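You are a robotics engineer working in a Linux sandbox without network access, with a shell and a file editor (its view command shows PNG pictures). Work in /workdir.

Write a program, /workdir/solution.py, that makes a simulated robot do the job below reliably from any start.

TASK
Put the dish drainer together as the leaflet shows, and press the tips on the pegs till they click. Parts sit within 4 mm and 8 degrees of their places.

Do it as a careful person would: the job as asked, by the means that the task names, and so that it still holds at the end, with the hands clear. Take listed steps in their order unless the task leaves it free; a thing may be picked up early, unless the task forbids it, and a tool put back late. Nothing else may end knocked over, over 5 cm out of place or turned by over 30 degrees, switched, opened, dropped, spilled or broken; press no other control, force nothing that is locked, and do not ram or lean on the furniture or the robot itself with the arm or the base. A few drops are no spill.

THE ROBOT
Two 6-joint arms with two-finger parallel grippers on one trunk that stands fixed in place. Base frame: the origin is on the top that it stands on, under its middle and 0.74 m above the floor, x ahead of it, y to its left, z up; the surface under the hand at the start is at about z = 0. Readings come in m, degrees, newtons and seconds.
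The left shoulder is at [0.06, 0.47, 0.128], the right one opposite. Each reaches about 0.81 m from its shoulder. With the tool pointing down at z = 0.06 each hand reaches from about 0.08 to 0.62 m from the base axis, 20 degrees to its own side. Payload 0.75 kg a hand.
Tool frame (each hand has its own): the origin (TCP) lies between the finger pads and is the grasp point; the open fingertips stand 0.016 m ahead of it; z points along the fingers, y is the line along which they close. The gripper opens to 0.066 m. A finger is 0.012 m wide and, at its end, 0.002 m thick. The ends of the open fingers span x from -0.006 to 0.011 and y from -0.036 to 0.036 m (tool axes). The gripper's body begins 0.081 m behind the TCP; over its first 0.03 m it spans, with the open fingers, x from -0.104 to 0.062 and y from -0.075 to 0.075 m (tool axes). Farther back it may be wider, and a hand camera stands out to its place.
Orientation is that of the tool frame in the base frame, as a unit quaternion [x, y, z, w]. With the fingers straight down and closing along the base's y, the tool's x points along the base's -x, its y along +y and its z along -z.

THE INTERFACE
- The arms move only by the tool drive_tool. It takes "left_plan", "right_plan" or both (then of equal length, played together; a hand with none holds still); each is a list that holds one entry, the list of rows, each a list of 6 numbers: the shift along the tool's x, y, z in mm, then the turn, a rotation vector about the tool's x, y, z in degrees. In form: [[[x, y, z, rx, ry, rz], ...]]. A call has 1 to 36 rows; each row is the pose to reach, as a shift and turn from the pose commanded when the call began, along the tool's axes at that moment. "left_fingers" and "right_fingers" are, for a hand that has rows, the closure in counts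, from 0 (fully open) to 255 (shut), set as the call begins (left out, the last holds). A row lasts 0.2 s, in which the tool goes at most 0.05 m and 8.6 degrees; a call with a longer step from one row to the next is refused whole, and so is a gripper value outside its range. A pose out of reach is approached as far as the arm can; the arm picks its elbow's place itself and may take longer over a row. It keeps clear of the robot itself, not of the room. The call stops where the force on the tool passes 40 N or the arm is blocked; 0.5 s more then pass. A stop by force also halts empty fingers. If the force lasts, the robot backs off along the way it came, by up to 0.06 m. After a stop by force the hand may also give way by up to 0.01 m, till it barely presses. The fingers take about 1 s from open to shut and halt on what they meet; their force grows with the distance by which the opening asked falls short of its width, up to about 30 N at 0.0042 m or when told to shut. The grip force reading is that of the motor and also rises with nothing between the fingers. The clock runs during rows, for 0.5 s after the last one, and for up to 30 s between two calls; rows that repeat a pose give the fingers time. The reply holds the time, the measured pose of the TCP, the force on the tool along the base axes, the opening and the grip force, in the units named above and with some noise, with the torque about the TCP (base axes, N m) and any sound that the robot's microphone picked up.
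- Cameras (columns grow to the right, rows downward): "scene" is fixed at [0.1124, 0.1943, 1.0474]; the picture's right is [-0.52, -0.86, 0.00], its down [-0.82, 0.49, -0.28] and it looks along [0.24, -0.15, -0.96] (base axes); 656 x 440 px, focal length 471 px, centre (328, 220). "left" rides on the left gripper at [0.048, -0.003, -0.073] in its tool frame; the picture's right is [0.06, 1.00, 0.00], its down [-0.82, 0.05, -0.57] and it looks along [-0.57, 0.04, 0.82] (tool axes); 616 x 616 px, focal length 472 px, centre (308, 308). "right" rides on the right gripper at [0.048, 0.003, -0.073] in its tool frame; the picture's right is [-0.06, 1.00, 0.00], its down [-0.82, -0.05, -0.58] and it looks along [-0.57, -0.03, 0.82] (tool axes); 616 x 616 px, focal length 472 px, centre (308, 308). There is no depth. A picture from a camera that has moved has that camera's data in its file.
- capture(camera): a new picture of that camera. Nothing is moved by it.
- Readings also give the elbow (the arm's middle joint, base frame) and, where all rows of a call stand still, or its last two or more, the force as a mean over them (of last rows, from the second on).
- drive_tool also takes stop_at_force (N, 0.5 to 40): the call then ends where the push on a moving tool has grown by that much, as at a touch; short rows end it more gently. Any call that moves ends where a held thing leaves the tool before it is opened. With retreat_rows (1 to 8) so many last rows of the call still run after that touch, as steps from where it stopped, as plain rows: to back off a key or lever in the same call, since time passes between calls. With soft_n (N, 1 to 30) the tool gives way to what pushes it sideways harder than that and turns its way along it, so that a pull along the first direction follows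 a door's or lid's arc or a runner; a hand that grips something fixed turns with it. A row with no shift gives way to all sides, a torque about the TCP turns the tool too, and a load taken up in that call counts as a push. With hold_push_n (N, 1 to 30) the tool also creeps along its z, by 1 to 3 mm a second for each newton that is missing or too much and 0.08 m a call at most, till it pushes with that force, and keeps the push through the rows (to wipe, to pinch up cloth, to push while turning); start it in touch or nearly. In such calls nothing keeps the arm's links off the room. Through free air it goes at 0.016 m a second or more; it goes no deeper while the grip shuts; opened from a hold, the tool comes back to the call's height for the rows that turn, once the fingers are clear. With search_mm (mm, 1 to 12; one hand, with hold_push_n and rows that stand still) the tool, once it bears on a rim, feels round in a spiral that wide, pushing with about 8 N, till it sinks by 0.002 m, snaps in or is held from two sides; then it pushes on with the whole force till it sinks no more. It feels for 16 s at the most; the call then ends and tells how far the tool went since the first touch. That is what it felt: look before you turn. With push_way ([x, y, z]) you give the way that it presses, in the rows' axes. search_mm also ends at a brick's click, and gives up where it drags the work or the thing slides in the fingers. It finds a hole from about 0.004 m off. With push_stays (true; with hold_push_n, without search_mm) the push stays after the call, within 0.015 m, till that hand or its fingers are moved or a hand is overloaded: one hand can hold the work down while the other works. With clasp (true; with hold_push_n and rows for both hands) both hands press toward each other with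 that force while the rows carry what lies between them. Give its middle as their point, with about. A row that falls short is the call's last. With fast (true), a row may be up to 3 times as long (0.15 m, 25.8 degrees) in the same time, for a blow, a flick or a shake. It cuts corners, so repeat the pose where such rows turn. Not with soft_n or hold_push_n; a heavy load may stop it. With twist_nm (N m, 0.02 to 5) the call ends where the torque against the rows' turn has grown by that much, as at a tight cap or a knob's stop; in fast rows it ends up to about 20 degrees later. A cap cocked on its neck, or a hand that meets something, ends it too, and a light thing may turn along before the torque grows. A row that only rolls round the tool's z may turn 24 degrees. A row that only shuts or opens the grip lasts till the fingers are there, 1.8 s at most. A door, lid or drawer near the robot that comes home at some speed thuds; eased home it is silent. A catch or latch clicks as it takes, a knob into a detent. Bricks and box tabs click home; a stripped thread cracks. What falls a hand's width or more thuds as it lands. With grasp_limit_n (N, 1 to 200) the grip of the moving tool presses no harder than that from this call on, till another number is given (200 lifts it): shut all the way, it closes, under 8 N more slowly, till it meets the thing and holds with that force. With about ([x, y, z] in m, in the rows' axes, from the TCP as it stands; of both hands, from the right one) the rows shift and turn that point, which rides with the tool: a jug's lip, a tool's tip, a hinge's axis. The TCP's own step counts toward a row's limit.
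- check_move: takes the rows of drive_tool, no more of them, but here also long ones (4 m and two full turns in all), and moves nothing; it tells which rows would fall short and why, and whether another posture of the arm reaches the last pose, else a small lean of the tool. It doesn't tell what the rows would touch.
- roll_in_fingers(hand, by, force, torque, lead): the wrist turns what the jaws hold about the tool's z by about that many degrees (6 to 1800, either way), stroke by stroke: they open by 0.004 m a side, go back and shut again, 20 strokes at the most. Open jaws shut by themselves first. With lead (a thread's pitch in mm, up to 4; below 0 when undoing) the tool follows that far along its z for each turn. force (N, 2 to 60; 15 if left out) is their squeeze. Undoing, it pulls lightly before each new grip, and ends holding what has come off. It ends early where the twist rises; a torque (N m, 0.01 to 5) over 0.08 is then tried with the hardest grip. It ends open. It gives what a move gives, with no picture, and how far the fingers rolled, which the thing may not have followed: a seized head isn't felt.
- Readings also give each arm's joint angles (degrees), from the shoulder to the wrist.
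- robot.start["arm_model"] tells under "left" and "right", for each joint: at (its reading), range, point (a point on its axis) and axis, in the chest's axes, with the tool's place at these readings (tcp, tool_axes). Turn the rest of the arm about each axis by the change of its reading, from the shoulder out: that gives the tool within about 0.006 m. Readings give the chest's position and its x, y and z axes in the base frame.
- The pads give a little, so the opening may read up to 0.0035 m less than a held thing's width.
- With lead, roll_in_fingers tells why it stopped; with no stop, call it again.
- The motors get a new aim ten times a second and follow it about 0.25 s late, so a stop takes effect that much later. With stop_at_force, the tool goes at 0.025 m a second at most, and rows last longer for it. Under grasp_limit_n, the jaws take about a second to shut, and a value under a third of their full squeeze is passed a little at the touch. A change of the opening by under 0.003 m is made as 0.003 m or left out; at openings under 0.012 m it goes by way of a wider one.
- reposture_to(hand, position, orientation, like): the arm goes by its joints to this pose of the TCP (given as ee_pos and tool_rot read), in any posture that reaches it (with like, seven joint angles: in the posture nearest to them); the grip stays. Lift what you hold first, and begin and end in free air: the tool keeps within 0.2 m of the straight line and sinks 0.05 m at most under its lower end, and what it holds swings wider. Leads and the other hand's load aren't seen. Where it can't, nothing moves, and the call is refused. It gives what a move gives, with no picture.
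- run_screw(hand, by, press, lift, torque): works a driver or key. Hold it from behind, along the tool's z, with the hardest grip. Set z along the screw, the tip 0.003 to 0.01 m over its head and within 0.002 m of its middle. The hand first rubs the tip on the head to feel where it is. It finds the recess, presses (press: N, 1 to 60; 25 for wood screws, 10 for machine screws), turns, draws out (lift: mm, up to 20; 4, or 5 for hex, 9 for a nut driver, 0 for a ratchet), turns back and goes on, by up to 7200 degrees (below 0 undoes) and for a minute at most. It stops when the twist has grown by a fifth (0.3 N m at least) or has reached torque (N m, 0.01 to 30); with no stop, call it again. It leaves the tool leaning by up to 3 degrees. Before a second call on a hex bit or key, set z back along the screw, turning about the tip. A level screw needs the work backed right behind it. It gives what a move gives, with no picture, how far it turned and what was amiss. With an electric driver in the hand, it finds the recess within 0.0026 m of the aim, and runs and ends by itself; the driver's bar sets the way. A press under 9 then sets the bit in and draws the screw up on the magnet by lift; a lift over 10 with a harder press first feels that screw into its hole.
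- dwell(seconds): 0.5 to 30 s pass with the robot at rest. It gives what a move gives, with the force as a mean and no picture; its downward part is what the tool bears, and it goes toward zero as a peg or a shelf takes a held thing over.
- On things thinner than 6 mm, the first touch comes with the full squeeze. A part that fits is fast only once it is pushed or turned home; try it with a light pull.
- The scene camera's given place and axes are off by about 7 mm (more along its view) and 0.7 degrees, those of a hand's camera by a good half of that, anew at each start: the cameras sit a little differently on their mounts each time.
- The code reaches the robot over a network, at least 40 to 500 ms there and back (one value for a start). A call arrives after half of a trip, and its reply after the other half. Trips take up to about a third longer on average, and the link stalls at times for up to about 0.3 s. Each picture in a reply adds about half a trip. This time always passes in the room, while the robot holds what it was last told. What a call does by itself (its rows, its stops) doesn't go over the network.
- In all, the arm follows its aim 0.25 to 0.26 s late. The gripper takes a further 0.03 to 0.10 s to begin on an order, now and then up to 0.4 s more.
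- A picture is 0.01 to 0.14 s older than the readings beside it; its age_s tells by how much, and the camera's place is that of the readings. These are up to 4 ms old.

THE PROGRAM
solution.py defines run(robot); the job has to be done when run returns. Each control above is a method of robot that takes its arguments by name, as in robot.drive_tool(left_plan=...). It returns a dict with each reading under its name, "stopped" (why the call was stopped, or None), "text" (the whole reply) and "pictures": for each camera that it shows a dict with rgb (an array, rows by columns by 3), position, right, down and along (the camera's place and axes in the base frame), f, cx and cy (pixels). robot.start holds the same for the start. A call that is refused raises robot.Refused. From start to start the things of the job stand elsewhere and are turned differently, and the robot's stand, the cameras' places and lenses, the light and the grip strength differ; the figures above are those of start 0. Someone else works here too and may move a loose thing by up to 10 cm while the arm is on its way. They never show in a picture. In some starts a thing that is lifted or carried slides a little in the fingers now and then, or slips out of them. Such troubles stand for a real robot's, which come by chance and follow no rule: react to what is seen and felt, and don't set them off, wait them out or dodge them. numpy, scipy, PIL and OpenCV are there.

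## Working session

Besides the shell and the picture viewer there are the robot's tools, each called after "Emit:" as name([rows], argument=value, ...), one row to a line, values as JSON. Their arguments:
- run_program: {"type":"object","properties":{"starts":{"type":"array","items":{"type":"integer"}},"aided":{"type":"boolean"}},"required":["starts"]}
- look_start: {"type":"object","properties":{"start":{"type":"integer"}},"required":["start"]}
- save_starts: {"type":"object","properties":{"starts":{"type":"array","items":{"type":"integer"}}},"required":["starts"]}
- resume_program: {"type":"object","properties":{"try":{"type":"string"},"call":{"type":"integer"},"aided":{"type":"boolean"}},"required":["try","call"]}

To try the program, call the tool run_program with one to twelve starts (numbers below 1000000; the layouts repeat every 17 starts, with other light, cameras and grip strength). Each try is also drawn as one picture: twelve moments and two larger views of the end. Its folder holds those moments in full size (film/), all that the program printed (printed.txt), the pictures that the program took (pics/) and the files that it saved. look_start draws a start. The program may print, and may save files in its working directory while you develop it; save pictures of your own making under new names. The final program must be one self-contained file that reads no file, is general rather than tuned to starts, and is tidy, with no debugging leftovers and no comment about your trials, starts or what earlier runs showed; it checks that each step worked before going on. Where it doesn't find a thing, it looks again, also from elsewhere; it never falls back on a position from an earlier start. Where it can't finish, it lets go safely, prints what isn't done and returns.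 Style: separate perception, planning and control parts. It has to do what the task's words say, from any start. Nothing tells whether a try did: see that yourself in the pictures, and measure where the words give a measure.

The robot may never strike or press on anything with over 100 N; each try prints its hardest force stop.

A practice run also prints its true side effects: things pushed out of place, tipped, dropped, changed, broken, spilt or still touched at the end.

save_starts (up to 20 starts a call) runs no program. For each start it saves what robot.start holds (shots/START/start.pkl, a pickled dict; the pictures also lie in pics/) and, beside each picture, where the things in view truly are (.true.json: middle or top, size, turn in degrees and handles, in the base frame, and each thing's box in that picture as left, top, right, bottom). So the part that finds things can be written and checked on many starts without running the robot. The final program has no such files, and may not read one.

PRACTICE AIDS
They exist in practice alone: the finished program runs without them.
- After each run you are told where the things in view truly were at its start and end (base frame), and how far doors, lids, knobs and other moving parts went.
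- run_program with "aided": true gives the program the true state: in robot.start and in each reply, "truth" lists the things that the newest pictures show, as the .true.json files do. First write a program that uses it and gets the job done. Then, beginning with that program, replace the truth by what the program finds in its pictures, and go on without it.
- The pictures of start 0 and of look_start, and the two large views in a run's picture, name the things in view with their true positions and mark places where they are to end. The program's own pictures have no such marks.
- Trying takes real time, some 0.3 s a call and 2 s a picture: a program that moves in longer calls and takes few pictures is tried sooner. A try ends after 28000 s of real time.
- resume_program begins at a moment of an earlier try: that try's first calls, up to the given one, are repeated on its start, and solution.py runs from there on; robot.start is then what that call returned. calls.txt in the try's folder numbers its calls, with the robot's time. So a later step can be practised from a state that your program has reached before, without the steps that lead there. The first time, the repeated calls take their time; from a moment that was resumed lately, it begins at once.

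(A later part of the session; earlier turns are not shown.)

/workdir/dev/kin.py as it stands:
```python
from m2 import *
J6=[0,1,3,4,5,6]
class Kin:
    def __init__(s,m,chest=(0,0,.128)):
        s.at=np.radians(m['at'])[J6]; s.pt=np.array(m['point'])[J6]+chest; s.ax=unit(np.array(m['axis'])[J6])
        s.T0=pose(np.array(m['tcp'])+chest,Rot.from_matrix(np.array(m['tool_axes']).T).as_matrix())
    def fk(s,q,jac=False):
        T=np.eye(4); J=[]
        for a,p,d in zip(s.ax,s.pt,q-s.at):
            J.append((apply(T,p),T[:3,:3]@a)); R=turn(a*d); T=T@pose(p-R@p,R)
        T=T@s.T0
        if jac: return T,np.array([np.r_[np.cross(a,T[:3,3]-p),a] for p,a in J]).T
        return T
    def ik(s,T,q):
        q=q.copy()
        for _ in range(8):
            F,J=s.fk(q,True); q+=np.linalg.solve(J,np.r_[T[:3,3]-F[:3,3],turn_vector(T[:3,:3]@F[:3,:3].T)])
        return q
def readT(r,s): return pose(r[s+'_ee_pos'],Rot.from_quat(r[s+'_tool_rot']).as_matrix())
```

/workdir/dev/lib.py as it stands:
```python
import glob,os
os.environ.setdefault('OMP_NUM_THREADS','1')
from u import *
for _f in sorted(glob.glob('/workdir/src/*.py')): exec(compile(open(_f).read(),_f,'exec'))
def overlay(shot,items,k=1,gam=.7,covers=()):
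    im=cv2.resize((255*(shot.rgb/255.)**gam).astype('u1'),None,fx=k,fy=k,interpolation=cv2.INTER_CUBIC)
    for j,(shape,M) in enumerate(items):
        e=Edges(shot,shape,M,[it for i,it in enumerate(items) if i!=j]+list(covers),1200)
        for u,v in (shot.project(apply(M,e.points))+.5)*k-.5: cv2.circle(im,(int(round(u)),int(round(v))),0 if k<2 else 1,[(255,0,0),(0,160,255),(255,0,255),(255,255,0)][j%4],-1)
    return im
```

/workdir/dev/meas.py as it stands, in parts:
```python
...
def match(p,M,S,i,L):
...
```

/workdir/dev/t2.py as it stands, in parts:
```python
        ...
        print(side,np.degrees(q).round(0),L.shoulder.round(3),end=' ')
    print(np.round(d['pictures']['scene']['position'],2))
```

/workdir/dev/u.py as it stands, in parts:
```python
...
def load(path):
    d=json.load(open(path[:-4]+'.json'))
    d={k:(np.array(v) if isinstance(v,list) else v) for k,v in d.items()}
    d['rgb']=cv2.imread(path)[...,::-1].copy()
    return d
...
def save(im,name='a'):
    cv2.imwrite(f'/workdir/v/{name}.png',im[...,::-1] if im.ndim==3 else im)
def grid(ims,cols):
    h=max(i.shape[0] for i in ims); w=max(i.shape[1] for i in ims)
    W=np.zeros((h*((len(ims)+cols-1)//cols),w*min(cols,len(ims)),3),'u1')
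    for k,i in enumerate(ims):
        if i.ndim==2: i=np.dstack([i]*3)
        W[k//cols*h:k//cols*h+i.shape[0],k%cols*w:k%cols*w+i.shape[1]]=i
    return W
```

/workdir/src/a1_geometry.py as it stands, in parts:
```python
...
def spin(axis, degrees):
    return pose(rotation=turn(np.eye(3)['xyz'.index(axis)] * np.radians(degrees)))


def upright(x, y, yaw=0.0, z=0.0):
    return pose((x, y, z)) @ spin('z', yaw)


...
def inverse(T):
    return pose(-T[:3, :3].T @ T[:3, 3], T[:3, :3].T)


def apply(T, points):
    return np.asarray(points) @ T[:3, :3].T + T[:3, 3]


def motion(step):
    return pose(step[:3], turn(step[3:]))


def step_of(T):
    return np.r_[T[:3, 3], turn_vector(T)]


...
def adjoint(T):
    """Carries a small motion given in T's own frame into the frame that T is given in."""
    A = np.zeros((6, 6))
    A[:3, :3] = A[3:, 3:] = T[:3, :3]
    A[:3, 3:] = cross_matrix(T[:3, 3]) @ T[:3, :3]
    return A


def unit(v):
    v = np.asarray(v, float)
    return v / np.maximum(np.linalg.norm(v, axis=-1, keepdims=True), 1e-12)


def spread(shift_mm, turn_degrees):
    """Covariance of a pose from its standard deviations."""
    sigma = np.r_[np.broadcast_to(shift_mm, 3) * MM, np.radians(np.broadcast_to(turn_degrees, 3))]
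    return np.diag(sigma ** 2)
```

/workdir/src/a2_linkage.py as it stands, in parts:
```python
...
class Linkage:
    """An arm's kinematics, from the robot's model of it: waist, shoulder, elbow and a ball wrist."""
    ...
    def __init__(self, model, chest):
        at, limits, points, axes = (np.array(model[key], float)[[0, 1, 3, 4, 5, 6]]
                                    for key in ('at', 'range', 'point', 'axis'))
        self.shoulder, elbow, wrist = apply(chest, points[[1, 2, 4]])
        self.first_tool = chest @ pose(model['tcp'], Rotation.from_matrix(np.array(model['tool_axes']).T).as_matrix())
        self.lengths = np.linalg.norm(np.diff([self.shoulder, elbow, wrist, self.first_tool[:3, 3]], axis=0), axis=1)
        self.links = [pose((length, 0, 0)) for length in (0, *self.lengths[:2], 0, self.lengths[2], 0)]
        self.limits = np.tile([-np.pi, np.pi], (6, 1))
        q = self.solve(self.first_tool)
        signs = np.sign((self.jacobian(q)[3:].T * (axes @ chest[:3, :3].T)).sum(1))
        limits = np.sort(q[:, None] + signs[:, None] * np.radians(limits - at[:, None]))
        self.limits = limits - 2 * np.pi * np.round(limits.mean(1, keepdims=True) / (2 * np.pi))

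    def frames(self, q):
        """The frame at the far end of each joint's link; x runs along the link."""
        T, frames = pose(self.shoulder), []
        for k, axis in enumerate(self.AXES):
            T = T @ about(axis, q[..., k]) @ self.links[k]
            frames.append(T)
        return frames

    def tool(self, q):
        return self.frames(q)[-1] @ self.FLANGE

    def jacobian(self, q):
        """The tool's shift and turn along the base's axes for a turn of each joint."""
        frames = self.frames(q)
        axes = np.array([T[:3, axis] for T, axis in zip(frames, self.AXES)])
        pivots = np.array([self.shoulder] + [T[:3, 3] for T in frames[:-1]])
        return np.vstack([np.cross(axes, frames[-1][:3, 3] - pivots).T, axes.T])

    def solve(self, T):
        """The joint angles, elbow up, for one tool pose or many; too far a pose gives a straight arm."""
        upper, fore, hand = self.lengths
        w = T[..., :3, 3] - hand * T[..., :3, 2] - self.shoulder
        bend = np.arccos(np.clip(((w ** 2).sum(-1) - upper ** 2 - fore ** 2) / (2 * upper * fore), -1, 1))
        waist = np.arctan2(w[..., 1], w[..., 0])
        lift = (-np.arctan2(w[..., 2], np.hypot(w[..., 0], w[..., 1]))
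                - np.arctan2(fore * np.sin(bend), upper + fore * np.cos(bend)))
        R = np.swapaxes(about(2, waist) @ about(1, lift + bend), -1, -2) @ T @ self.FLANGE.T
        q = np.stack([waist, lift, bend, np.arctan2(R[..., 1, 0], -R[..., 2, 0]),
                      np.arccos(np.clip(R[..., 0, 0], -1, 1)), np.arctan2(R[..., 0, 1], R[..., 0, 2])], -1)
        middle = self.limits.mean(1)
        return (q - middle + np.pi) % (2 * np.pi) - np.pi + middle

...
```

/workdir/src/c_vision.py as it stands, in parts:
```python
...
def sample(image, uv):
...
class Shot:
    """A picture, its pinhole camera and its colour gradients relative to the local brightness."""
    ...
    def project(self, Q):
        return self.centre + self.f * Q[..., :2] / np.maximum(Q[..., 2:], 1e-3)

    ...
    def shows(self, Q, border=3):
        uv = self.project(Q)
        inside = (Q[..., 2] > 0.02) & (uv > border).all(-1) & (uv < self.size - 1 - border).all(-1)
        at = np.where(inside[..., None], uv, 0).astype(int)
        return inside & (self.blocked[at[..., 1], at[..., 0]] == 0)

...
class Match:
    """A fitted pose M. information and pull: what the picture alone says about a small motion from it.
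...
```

```bash
cd /workdir; python - <<'E'
s=open('src/a2_linkage.py').read()
s=s.replace("""        q = self.solve(self.first_tool)
        signs""","""        q = min((self.solve(self.first_tool, way) for way in (1, -1)),
                key=lambda q: np.linalg.norm(self.frames(q)[1][:3, 3] - elbow))
        signs""")
s=s.replace("def solve(self, T):","def solve(self, T, elbow_way=1):")
s=s.replace("""        bend = np.arccos(np.clip(((w ** 2).sum(-1) - upper ** 2 - fore ** 2) / (2 * upper * fore), -1, 1))
""","""        bend = elbow_way * np.arccos(np.clip(((w ** 2).sum(-1) - upper ** 2 - fore ** 2) / (2 * upper * fore), -1, 1))
""")
open('src/a2_linkage.py','w').write(s)
E
cat > src/d_belief.py <<'E'


# ======================================================================================
# Perception 2: one Kalman filter over the arms' errors, the cameras and all things.
# ======================================================================================

JOINT_DOUBT = np.radians([1.0, 0.6, 1.5, 2.0, 2.0, 2.5])
JOINT_DRIFT = np.radians([0.02, 0.02, 0.02, 0.03, 0.03, 0.03])


class Belief:
    """A tree of uncertain poses. Its roots are the table (None) and the two tools.

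    A tool lies where its arm's readings put it once each joint's unknown offset is added."""

    def __init__(self, linkages):
        self.linkages = linkages
        self.P = np.zeros((0, 0))
        self.slot, self.parent, self.local, self.offsets, self.angles = {}, {}, {}, {}, {}
        for side, linkage in linkages.items():
            self.offsets[side], self.angles[side] = np.zeros(6), linkage.solve(linkage.first_tool)
            self.renew(side, np.diag(JOINT_DOUBT ** 2))

    def renew(self, name, covariance):
        if name not in self.slot:
            self.slot[name] = slice(len(self.P), len(self.P) + 6)
            self.P = np.pad(self.P, (0, 6))
        own = self.slot[name]
        self.P[own] = self.P[:, own] = 0
        self.P[own, own] = covariance

    def put(self, name, parent, local, covariance):
        self.parent[name], self.local[name] = parent, local
        self.renew(name, covariance)

    def loosen(self, name, covariance):
        self.P[self.slot[name], self.slot[name]] += covariance

    def joints(self, side):
        return self.angles[side] + self.offsets[side]

    def pose(self, name):
        if name is None:
            return np.eye(4)
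        if name in self.linkages:
            return self.linkages[name].tool(self.joints(name))
        return self.pose(self.parent[name]) @ self.local[name]

    def sensitivity(self, name):
        """How a pose moves, in its own frame, with each of the filter's unknowns."""
        J = np.zeros((6, len(self.P)))
        if name in self.linkages:
            back = adjoint(pose(rotation=self.pose(name)[:3, :3].T))
            J[:, self.slot[name]] = back @ self.linkages[name].jacobian(self.joints(name))
        elif name is not None:
            J = adjoint(inverse(self.local[name])) @ self.sensitivity(self.parent[name])
            J[:, self.slot[name]] += np.eye(6)
        return J

    def between(self, frame, name):
        M = inverse(self.pose(frame)) @ self.pose(name)
        return M, self.sensitivity(name) - adjoint(inverse(M)) @ self.sensitivity(frame)

    def expect(self, frame, name):
        """The pose of a thing in the frame of another, with its covariance."""
        M, J = self.between(frame, name)
        return M, J @ self.P @ J.T + spread(0.02, 0.005)

    def attach(self, name, parent):
        """From now on the thing moves with this parent."""
        M, J = self.between(parent, name)
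        change = np.eye(len(self.P))
        change[self.slot[name]] = J
        self.P = change @ self.P @ change.T
        self.parent[name], self.local[name] = parent, M

    def learn(self, frame, name, match):
        """Takes in a measured pose of a thing in a frame, by an iterated update."""
        total = np.zeros(len(self.P))
        for _ in range(3):
            M, J = self.between(frame, name)
            gain = self.P @ J.T @ np.linalg.inv(np.eye(6) + match.information @ J @ self.P @ J.T)
            wanted = gain @ (match.information @ (step_of(inverse(M) @ match.M) + J @ total) + match.pull)
            self.shift(wanted - total)
            total = wanted
        self.P = self.P - gain @ match.information @ J @ self.P
        self.P = (self.P + self.P.T) / 2

    def shift(self, steps):
        for name, own in self.slot.items():
            if name in self.linkages:
                self.offsets[name] = self.offsets[name] + steps[own]
            else:
                self.local[name] = self.local[name] @ motion(steps[own])
E
cd dev; cat > t3.py <<'E'
from lib import *
import time
out=pickle.load(open('cal.pkl','rb'))
cal={}
for run,(am,W,rows) in out.items():
    st=pickle.load(open(f'../shots/{run.split("start")[-1] if isinstance(run,str) else run}/start.pkl','rb'))
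    Ls={s:Linkage(am[s],pose((0,0,.128))) for s in ('left','right')}
    B=Belief(Ls); mount={}
    for s in Ls:
        mount[s]=inverse(Ls[s].first_tool)@Shot(st['pictures'][s]).given
        B.put(s+' camera',s,mount[s],spread(2.8,.45))
    B.put('base',None,W@upright(.005,-.004,1),spread([10,10,.5],[.05,.05,3]))
    rng=np.random.default_rng(0); err=[]
    for n,i in enumerate(rng.permutation(len(rows))):
        r=rows[i]; s=r['side']
        B.angles[s]=Ls[s].solve(r['given']@inverse(mount[s])); B.loosen(s,np.diag(JOINT_DRIFT**2))
        B.put('picture',s+' camera',np.eye(4),spread(.25,.04))
        M,C=B.expect('picture','base'); e=step_of(inverse(M)@r['M']); 
        if n in(0,1,4,5,8,9,12,13,20,21,40,41): print(n,s,np.round(e[:3]*1000,1),np.round(np.degrees(e[3:]),2),'sd',np.round(np.sqrt(np.diag(C))[:3]*1000,1),'mount sd',np.round(np.sqrt(np.diag(B.expect(s,s+' camera')[1]))[:3]*1000,1), step_of(inverse(mount[s])@B.local[s+' camera'])[:3].round(4)*1000)
        B.learn('picture','base',Match(r['M'],np.linalg.inv(spread(.15,.04))))
    print(run,{s:np.degrees(B.offsets[s]).round(2) for s in Ls},step_of(inverse(W)@B.pose('base')))
    cal[run]=(B,mount)
pickle.dump({k:(B.offsets,{s:B.local[s+' camera'] for s in m},m,B.pose('base')) for k,(B,m) in cal.items()},open('cal2.pkl','wb'))
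E
python t3.py
```

```text
0 left [-0.3 -3.2 11.7] [-1.67 -2.29  0.1 ] sd [19.9 19.7 11.3] mount sd [2.8 2.8 2.8] [0. 0. 0.]
1 left [0.6 2.4 0.9] [-0.03  0.22 -0.22] sd [5.3 5.2 3.2] mount sd [2.7 2.7 2.7] [-0.1 -1.5  1.1]
4 left [ 0.4 -0.9 -0.9] [-0.14 -0.08  0.02] sd [0.6 0.6 0.6] mount sd [0.5 0.4 0.5] [ 1.5 -3.   1.4]
5 right [-2.5  2.1  1.1] [ 0.35  0.16 -0.18] sd [5.9 6.  2.7] mount sd [2.7 2.5 2.6] [-1.2 -0.7 -0. ]
8 left [-0.3  0.1 -0.1] [-0.05  0.03  0.01] sd [0.5 0.5 0.4] mount sd [0.5 0.3 0.4] [ 1.3 -3.1  1.9]
9 left [-0.4  0.9 -0.3] [ 0.15 -0.04  0.01] sd [0.7 0.6 0.4] mount sd [0.5 0.3 0.4] [ 1.3 -3.1  1.9]
12 right [ 1.5  2.1 -1.9] [0.37 0.07 0.18] sd [1.  1.2 0.7] mount sd [0.9 0.7 1.7] [-1.5 -0.8 -1.8]
13 left [-0.4  0.2 -0.7] [-0.11 -0.04  0.05] sd [0.6 0.6 0.5] mount sd [0.4 0.2 0.3] [ 1.4 -3.1  2.1]
20 right [-0.1 -0.2  0.6] [0.01 0.11 0.04] sd [0.6 0.5 0.4] mount sd [0.4 0.2 0.4] [-3.1 -1.7  1.5]
21 left [ 0.2 -0.  -0.3] [-0.06  0.11  0.02] sd [0.5 0.5 0.4] mount sd [0.4 0.2 0.3] [ 1.4 -3.3  2.6]
40 right [ 0.3  0.1 -0.2] [ 0.03  0.01 -0.03] sd [0.5 0.6 0.4] mount sd [0.4 0.1 0.3] [-3.  -1.6  1.2]
41 left [ 0.2  0.3 -0.2] [-0.08 -0.15 -0.01] sd [0.6 0.6 0.4] mount sd [0.4 0.2 0.2] [ 1.5 -3.3  2.5]
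006_start0 {'left': array([-0.91,  0.18,  0.29,  1.42, -2.49,  1.77]), 'right': array([-0.86, -0.51,  0.64,  1.29, -0.48, -1.07])} [-0.0021  0.0035  0.      0.0022 -0.0005 -0.0068]
0 left [ 1.9  5.6 -0.2] [ 0.69 -0.91 -0.7 ] sd [19.4 20.8 11.8] mount sd [2.8 2.8 2.8] [0. 0. 0.]
1 left [-0.9 -2.5 -0.6] [ 0.36 -0.19 -0.16] sd [7.3 6.6 3.4] mount sd [2.7 2.7 2.7] [ 0.2 -0.4  0.1]
4 left [ 2.1 -0.1  0.6] [-0.2   0.41  0.13] sd [0.7 0.8 0.5] mount sd [0.5 0.4 0.9] [0.6 2.2 1.2]
5 right [ 0.5  1.9 -0.1] [ 0.27 -0.23  0.41] sd [2.8 2.9 1.8] mount sd [2.6 2.6 2.6] [ 0.2 -0.2 -0. ]
8 left [-0.5  0.2 -0.3] [ 0.07 -0.18 -0.03] sd [0.5 0.5 0.5] mount sd [0.4 0.3 0.5] [0.9 3.  0.9]
9 left [-0.3 -0.1  0.3] [0.01 0.   0.01] sd [0.5 0.5 0.5] mount sd [0.4 0.3 0.5] [1.  2.7 1.3]
12 right [-1.6  2.3 -0.5] [ 0.1   0.11 -0.04] sd [2.1 2.4 0.8] mount sd [1.3 0.8 1. ] [-0.4 -1.3  0.2]
13 left [-1.  -0.1  0.3] [0.   0.04 0.05] sd [0.5 0.6 0.4] mount sd [0.4 0.2 0.4] [0.4 3.1 0.4]
20 right [0.1 0.3 0.3] [ 0.05  0.09 -0.06] sd [0.5 0.6 0.5] mount sd [0.4 0.3 0.4] [-1.6 -1.9  0.1]
21 left [ 0.1 -0.1 -0.4] [-0.03 -0.06 -0.07] sd [0.5 0.5 0.4] mount sd [0.4 0.2 0.4] [0.7 2.8 0.8]
40 right [-0.1  0.2 -0.2] [-0.01  0.03  0.03] sd [0.5 0.5 0.4] mount sd [0.4 0.2 0.3] [-1.7 -2.   0.1]
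41 left [-0.1 -0.2 -0.1] [-0.03 -0.01 -0.07] sd [0.5 0.6 0.4] mount sd [0.4 0.1 0.3] [0.8 2.7 1. ]
006_start4 {'left': array([-0.57,  0.11, -0.42,  0.02, -1.06,  0.22]), 'right': array([ 0.4 ,  0.15, -0.29, -3.01,  1.21, -0.57])} [-0.0038 -0.0011  0.0008 -0.0017 -0.0012 -0.0043]
0 left [-9.4  8.1 -0.2] [-0.42  1.15  2.05] sd [19.  21.  11.7] mount sd [2.8 2.8 2.8] [0. 0. 0.]
1 left [3.9 0.3 1.5] [ 0.49 -0.24 -0.11] sd [3.1 3.2 1.2] mount sd [2.7 2.7 2.7] [-0.2 -0.3  0.5]
4 left [-0.7  0.3  0.5] [-0.04 -0.02 -0.05] sd [0.7 0.8 0.7] mount sd [0.5 0.5 1.1] [-3.1  0.4  3.7]
5 right [-0.7 -2.4 -1.8] [-0.24 -0.04  0.25] sd [1.5 1.4 1.1] mount sd [2.6 2.7 2.6] [-1.6  0.4  0.5]
8 left [0.1 0.1 0.3] [-0.02  0.11 -0.01] sd [0.5 0.5 0.4] mount sd [0.4 0.3 0.6] [-2.9  0.6  3.8]
9 left [ 0.3 -0.7  0.2] [-0.07 -0.18 -0.05] sd [0.6 0.7 0.5] mount sd [0.4 0.3 0.6] [-3.   0.5  3.9]
12 right [-0.1 -0.2 -0.4] [-0.02 -0.16 -0.  ] sd [2.  1.3 0.5] mount sd [1.6 1.5 2. ] [-4.1  1.2  2.6]
13 left [-0.   0.1  0. ] [ 0.   -0.02  0.06] sd [0.5 0.6 0.4] mount sd [0.4 0.3 0.4] [-3.   0.4  4.1]
20 right [-0.1  0.6  0.3] [-0.   -0.03 -0.12] sd [0.6 0.6 0.5] mount sd [0.4 0.3 0.6] [-4.3 -0.   2.9]
21 left [-0.1 -1.1  0.3] [-0.09 -0.02 -0.  ] sd [0.6 0.6 0.5] mount sd [0.4 0.2 0.3] [-2.9  0.3  4.4]
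40 right [-0.   0.3  0.6] [ 0.06 -0.09  0.03] sd [0.4 0.5 0.4] mount sd [0.4 0.2 0.3] [-4.4 -0.1  3.6]
41 left [-0.3 -0.5 -0.3] [-0.09  0.02  0.07] sd [0.6 0.6 0.4] mount sd [0.4 0.2 0.2] [-3.1  0.2  4.5]
006_start7 {'left': array([ 0.43, -0.03,  0.34, -0.44,  0.46,  3.15]), 'right': array([-0.  ,  0.21, -0.56,  1.07,  0.46, -2.96])} [-0.0023 -0.0018 -0.0002 -0.0002 -0.0006  0.0075]
```

```bash
cd /workdir/dev; cat > t4.py <<'E'
from lib import *
L=pickle.load(open('../runs/005_start0/log.pkl','rb'))
if isinstance(L,tuple): L=L[-1]
ims=[]
for r in L:
    if 'pic' in r:
        print(r['tag'],r['side'],r['r'][r['side']+'_finger_gap'])
        if r['side']=='left' and len(ims)<4: ims.append((255*(r['pic']['rgb']/255.)**.5).astype('u1')[150:])
save(grid(ims,2))
E
python t4.py
```

```text
fingers left 0.066
fingers left 0.045
fingers left 0.025
fingers left 0.0
fingers right 0.066
fingers right 0.045
fingers right 0.025
fingers right 0.0
small left 0.066
small left 0.066
small left 0.066
small left 0.066
small left 0.066
small left 0.066
small left 0.066
small left 0.066
small left 0.066
small left 0.066
small left 0.066
small left 0.066
small left 0.066
dwell left 0.066
rand left 0.066
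rand left 0.066
rand left 0.066
rand left 0.066
rand left 0.066
rand left 0.066
rand left 0.066
rand left 0.066
rand left 0.066
rand left 0.066
```

View /workdir/v/a.png

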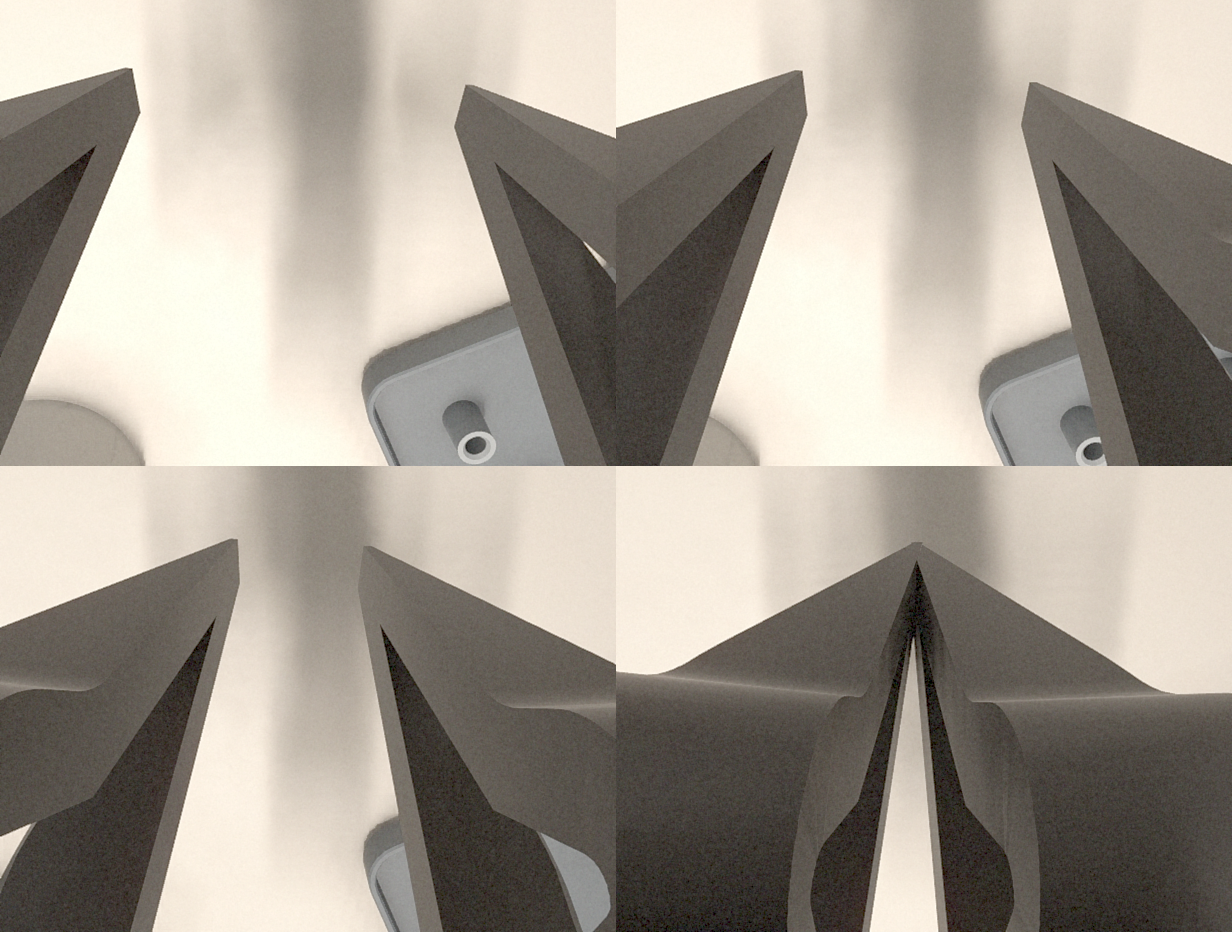

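```bash
cd /workdir/dev; cat > t5.py <<'E'
from lib import *
cal=pickle.load(open('cal2.pkl','rb')); X=cal['006_start0'][1]['left']
L=pickle.load(open('../runs/005_start0/log.pkl','rb'))
if isinstance(L,tuple): L=L[-1]
S=Shot([r for r in L if 'pic' in r][0]['pic'])
def ray(uv,side,gap):
    o=X[:3,3]*1000; d=X[:3,:3]@S.ray(uv)
    o=o*[1,side,1]-[0,gap/2,0]; return o,unit(d*[1,side,1])
def point(obs):
    A=np.zeros((3,3)); b=np.zeros(3)
    for o,d in obs: P=np.eye(3)-np.outer(d,d); A+=P; b+=P@o
    p=np.linalg.solve(A,b); return p.round(2),np.round([np.linalg.norm(np.cross(p-o,d)) for o,d in obs],2)
G=[66,45,25]
A={-1:[(132,218),(186,221),(238,223)],1:[(466,235),(414,233),(364,230)]}
B={-1:[(140,262),(191,265),(240,267)],1:[(455,277),(406,275),(358,273)]}
for P in (A,B):
    for s in (-1,1): print(point([ray(uv,s,g) for uv,g in zip(P[s],G)]))
    print(point([ray(uv,s,g) for s in (1,-1) for uv,g in zip(P[s],G)]))
def line(obs):
    N=[];c=[]
    for a,b,s,g in obs:
        o,d=ray(a,s,g); _,e=ray(b,s,g); n=unit(np.cross(d,e)); N.append(n); c.append(n@o)
    N=np.array(N); c=np.array(c)
    for z in (16,0,-20,-40,-60):
        p=np.linalg.lstsq(N[:,:2],c-N[:,2]*z,rcond=None)[0]; print('  z',z,p.round(1),np.abs(N@np.r_[p,z]-c).max().round(2))
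print('outer +x'); line([((127,218),(0,251),-1,66),((470,235),(616,288),1,66),((181,221),(0,275),-1,45),((419,233),(616,315),1,45),((232,223),(0,307),-1,25),((369,230),(616,345),1,25),((296,226),(65,352),-1,0),((306,226),(541,372),1,0)])
print('inner -x'); line([((140,262),(0,606),-1,66),((455,277),(565,616),1,66),((191,265),(45,616),-1,45),((406,275),(492,616),1,45),((240,267),(153,616),-1,25),((358,273),(419,616),1,25),((298,320),(263,616),-1,0),((298,320),(322,616),1,0)])
print('inner +x'); line([((96,295),(0,367),-1,66),((496,313),(583,392),1,66),((157,298),(0,458),-1,45),((437,311),(616,515),1,45),((215,302),(93,482),-1,25),((381,309),(493,494),1,25)])
print('bulge',point([ray((97,372),-1,25),ray((507,391),1,25),ray((246,380),-1,0),ray((358,386),1,0)]),point([ray((93,482),-1,25),ray((493,494),1,25),ray((242,487),-1,0),ray((350,490),1,0)]))
print(X[:3,3]*1000)
L=pickle.load(open('../runs/007_start4/log.pkl','rb'))[1]
save(grid([(255*(r['pic']['rgb']/255.)**.5).astype('u1')[:430] for r in L if 'pic' in r],2))
E
python t5.py
```

```text
(array([ 9.34,  0.07, 14.66]), array([0.05, 0.08, 0.11]))
(array([ 9.28, -0.18, 14.98]), array([0.09, 0.07, 0.02]))
(array([ 9.19,  0.01, 15.08]), array([0.2 , 0.14, 0.18, 0.19, 0.24, 0.1 ]))
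(array([-0.43, -0.13, 14.45]), array([0.03, 0.08, 0.05]))
(array([-0.17, -0.24, 14.3 ]), array([0.11, 0.07, 0.1 ]))
(array([-0.32, -0.18, 14.42]), array([0.18, 0.08, 0.08, 0.05, 0.15, 0.03]))
outer +x
  z 16 [8.7 1.3] 0.12
  z 0 [12.6  7.1] 0.18
  z -20 [17.5 14.3] 0.32
  z -40 [22.4 21.6] 0.47
  z -60 [27.3 28.9] 0.61
inner -x
  z 16 [ 2.1 -1.1] 0.4
  z 0 [-2.6  0.2] 0.71
  z -20 [-8.4  1.9] 1.67
  z -40 [-14.3   3.6] 2.63
  z -60 [-20.1   5.3] 3.6
inner +x
  z 16 [-0.7 -0.1] 0.2
  z 0 [2.5 1.5] 0.09
  z -20 [6.5 3.5] 0.12
  z -40 [10.5  5.6] 0.19
  z -60 [14.5  7.6] 0.32
bulge (array([ 22.04,   4.74, -41.46]), array([0.13, 0.03, 0.22, 0.29])) (array([ 13.81,   4.72, -45.99]), array([0.33, 0.23, 0.24, 0.34]))
[ 50.0949  -1.5626 -70.1737]
```

View /workdir/v/a.png

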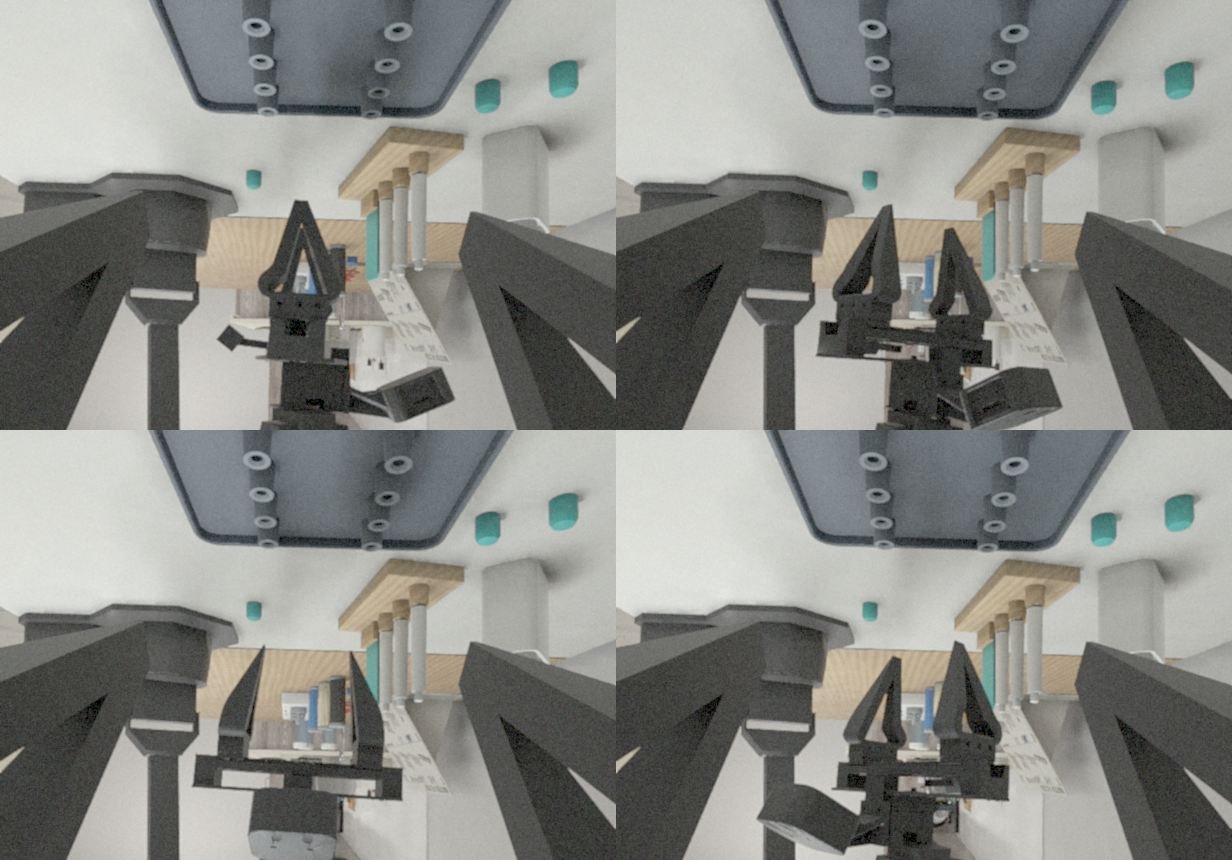

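```bash
cd /workdir/dev; cat > t6.py <<'E'
from lib import *
from kin import readT
off,X,m,_=pickle.load(open('cal2.pkl','rb'))['006_start4']
am,L=pickle.load(open('../runs/007_start4/log.pkl','rb'))
Ls={s:Linkage(am[s],pose((0,0,.128))) for s in ('left','right')}
ims=[]
for k,r in enumerate([r for r in L if 'pic' in r]):
    if k not in (0,2): continue
    S=Shot(r['pic']); cam=Ls['left'].tool(Ls['left'].solve(S.given@inverse(m['left']))+off['left'])@X['left']
    T=Ls['right'].tool(Ls['right'].solve(readT(r['r'],'right'))+off['right']); M=inverse(cam)@T
    # rectify on to the tool's mid plane
    a,z=np.meshgrid(np.arange(-120,120,.4),np.arange(30,-190,-.4))
    P=np.stack([a,0*a-38,z] if k==0 else [0*a,a,z],-1)*MM
    if k==0 and inverse(M)[1,3]>0: P[...,1]*=-1
    print(inverse(M)[:3,3])
    im=(255*(sample(S.rgb,S.project(apply(M,P)))/255.)**.45).astype('u1')
    for v in range(-120,121,20):
        c=int((v+120)/.4); cv2.line(im,(c,0),(c,550),(255,0,0) if v==0 else (0,120,255),1); cv2.putText(im,str(v),(c+1,12),0,.35,(0,0,0))
    for v in range(20,-190,-20):
        c=int((30-v)/.4); cv2.line(im,(0,c),(600,c),(255,0,0) if v==0 else (0,120,255),1); cv2.putText(im,str(v),(1,c-2),0,.35,(255,255,0))
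    ims.append(im)
save(grid(ims,2))
E
python t6.py
```

```text
Traceback (most recent call last):
  File "/workdir/dev/t6.py", line 2, in <module>
    from kin import readT
  File "/workdir/dev/kin.py", line 1, in <module>
    from m2 import *
  File "/workdir/dev/m2.py", line 1, in <module>
    from meas import *
  File "/workdir/dev/meas.py", line 2, in <module>
    from shapes0 import *
  File "/workdir/dev/shapes0.py", line 2, in <module>
    from a_geometry import *
ModuleNotFoundError: No module named 'a_geometry'
```

View /workdir/v/a.png

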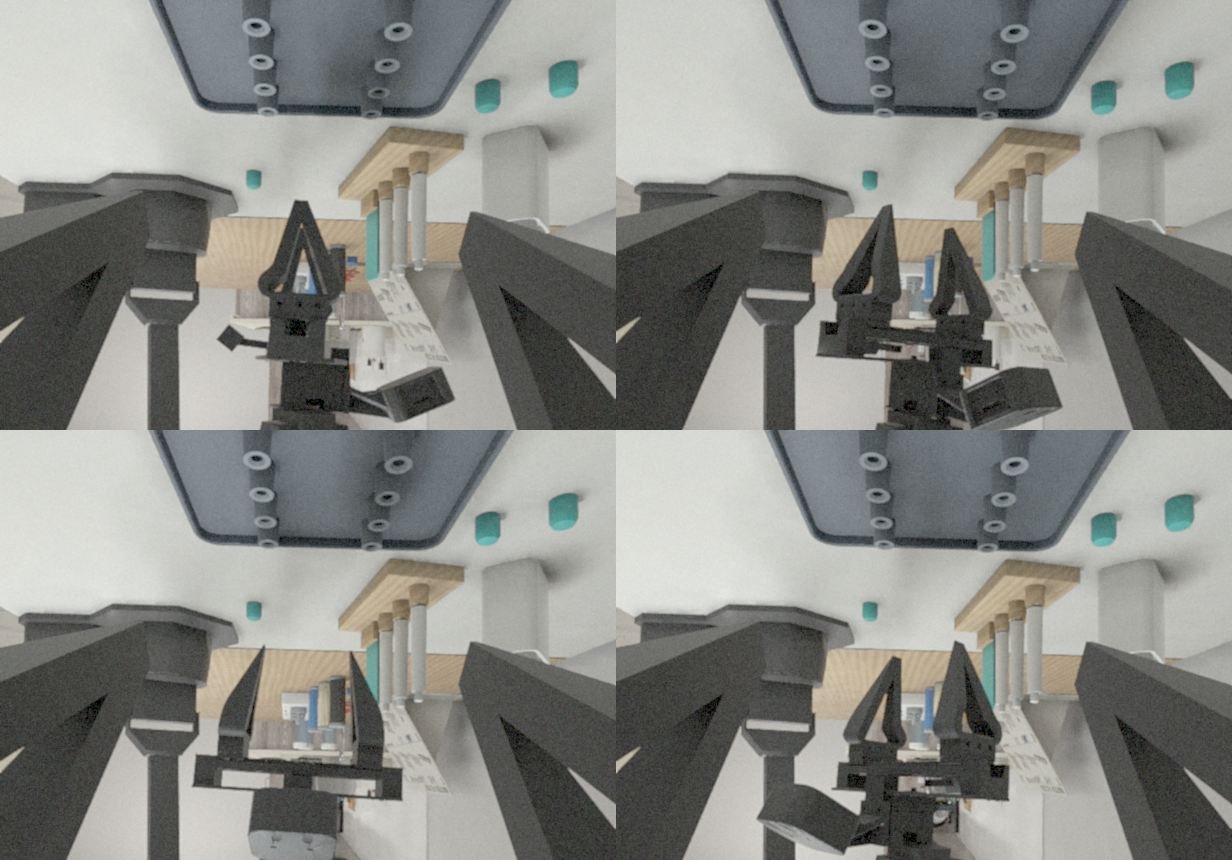

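```bash
cd /workdir/dev; cat >> lib.py <<'E'
def readT(r,s): return pose(r[s+'_ee_pos'],Rot.from_quat(r[s+'_tool_rot']).as_matrix())
E
sed -i '/from kin import/d' t6.py; python t6.py
```

```text
[-0.0082  0.3564 -0.1002]
[-0.3557 -0.0027 -0.0987]
```

View /workdir/v/a.png

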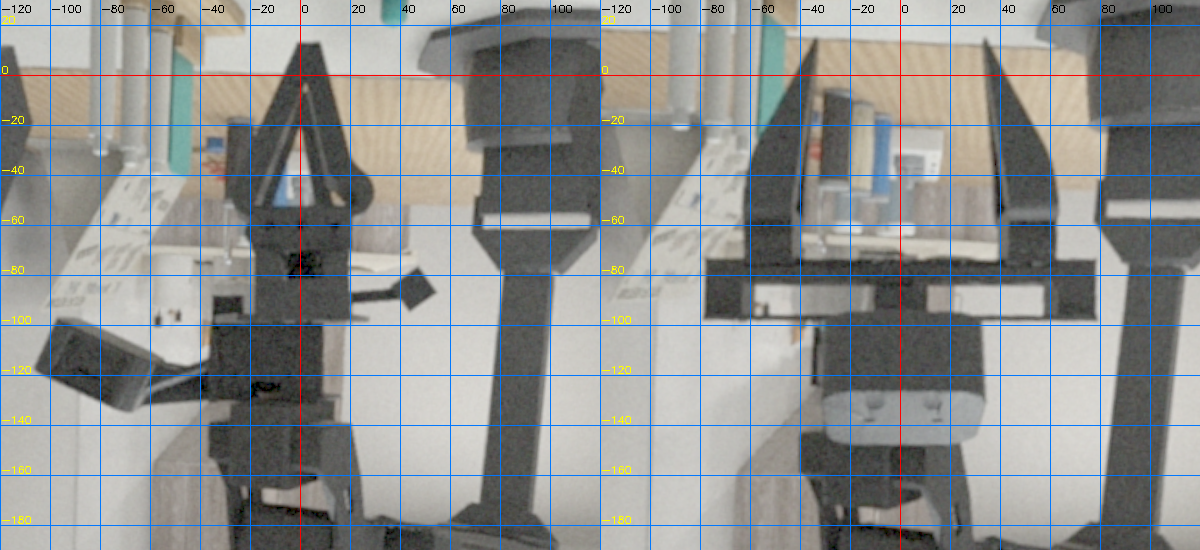

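```bash
cd /workdir/dev; cat > t7.py <<'E'
from lib import *
ims=[]
def truth(s,cam='scene'):
    return json.load(open(f'../shots/{s}/pics/000_{cam}.true.json'))['things']
for s in (6,9,16):
    d=pickle.load(open(f'../shots/{s}/start.pkl','rb')); t=[t for t in truth(s) if 'leaflet' in t['name']][0]; print(t)
    im=d['pictures']['scene']['rgb']; l,tp,r,b=t['box']; c=im[max(0,tp-15):b+15,max(0,l-15):r+15]
    k=400/max(c.shape[:2]); ims.append(cv2.resize(c,None,fx=k,fy=k,interpolation=cv2.INTER_CUBIC))
# rectified front view from calibrated hand pictures
off,X,m,W=pickle.load(open('cal2.pkl','rb'))['006_start0']
am,L=pickle.load(open('../runs/006_start0/log.pkl','rb'))[:2] if False else (None,None)
save(grid(ims,3))
print([ (s,[(t['size'],t['foot_top_z']) for t in truth(s) if 'leaflet' in t['name']]) for s in range(0,17,3)])
x=pickle.load(open('../runs/006_start0/log.pkl','rb')); print(type(x),len(x), x[-1][0].keys() if isinstance(x,tuple) else x[0].keys())
E
python t7.py
```

```text
{'name': 'drainer leaflet', 'centre': [0.647, 0.041, 0.133], 'size': [0.42, 0.193, 0.265], 'yaw': -89.0, 'tilt': 0, 'foot_top_z': [0.0, 0.265], 'box': [345, 28, 553, 269]}
{'name': 'drainer leaflet', 'centre': [0.574, 0.018, 0.133], 'size': [0.42, 0.193, 0.265], 'yaw': -97.0, 'tilt': 0, 'foot_top_z': [0.0, 0.265], 'box': [116, 0, 311, 213]}
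{'name': 'drainer leaflet', 'centre': [0.625, 0.016, 0.133], 'size': [0.42, 0.193, 0.265], 'yaw': -89.0, 'tilt': 0, 'foot_top_z': [0.0, 0.265], 'box': [395, 89, 548, 299]}
[(0, [([0.42, 0.193, 0.265], [0.0, 0.265])]), (3, [([0.42, 0.193, 0.265], [0.0, 0.265])]), (6, [([0.42, 0.193, 0.265], [0.0, 0.265])]), (9, [([0.42, 0.193, 0.265], [0.0, 0.265])]), (12, [([0.42, 0.193, 0.265], [0.0, 0.265])]), (15, [([0.42, 0.193, 0.265], [0.0, 0.265])])]
<class 'tuple'> 3 dict_keys(['tag', 'side', 'cp', 'cR', 'r', 'pic'])
```

View /workdir/v/a.png

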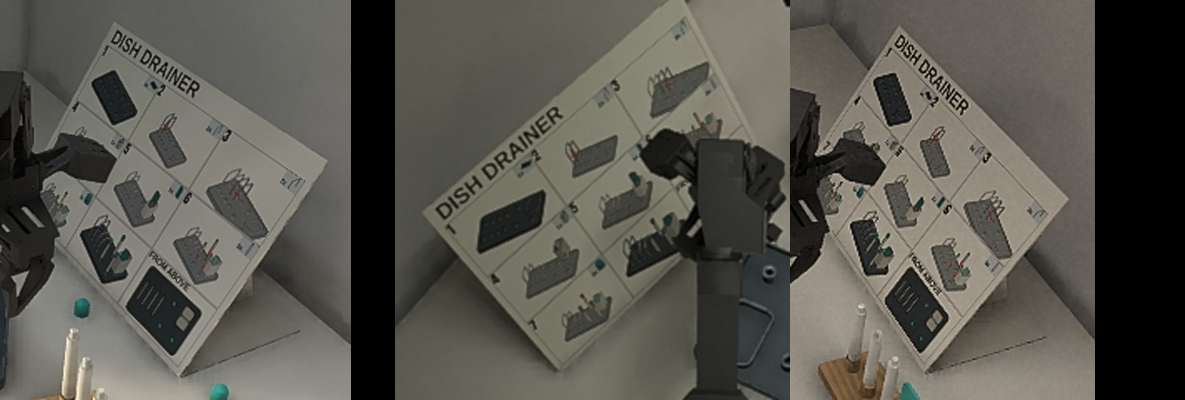

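```bash
cd /workdir/dev; cat > t8.py <<'E'
from lib import *
ims=[]
for s in (0,4,7):
    t=[t for t in json.load(open(f'../shots/{s}/pics/000_scene.true.json'))['things'] if 'leaflet' in t['name']][0]
    off,X,m,W=pickle.load(open('cal2.pkl','rb'))[f'006_start{s}']
    x=pickle.load(open(f'../runs/006_start{s}/log.pkl','rb')); am,L=x[0],x[-1]
    Ls={k:Linkage(am[k],pose((0,0,.128))) for k in ('left','right')}
    F=upright(*t['centre'][:2],t['yaw'])@pose((0,-.0965,0.001))@spin('x',62)
    a,z=np.meshgrid(np.arange(-230,230,.75),np.arange(320,-20,-.75)); P=np.stack([a,z,0*a],-1)*MM
    acc=[]
    for r in L:
        S=Shot(r['pic']); k=r['side']; cam=Ls[k].tool(Ls[k].solve(S.given@inverse(m[k]))+off[k])@X[k]
        Q=apply(inverse(cam)@F,P); uv=S.project(Q); ok=S.shows(Q)&((uv[...,1]<190)|(np.abs(uv[...,0]-308)<130+.3*np.maximum(uv[...,1]-270,0)))
        if ok.mean()>.05: acc.append(np.where(ok,sample(S.smooth,uv).mean(2),np.nan))
    print(s,len(acc))
    if acc:
        im=np.nan_to_num(np.nanmedian(acc,0)).astype('u1'); im=np.dstack([im]*3)
        for v in range(-200,201,50): c=int((v+230)/.75); cv2.line(im,(c,440),(c,453),(255,0,0),1)
        for v in range(0,301,50): c=int((320-v)/.75); cv2.line(im,(0,c),(20,c),(255,0,0),1)
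        ims.append(im)
save(grid(ims[:2],2))
E
python t8.py 2>/dev/null
```

```text
0 24
4 19
7 25
```

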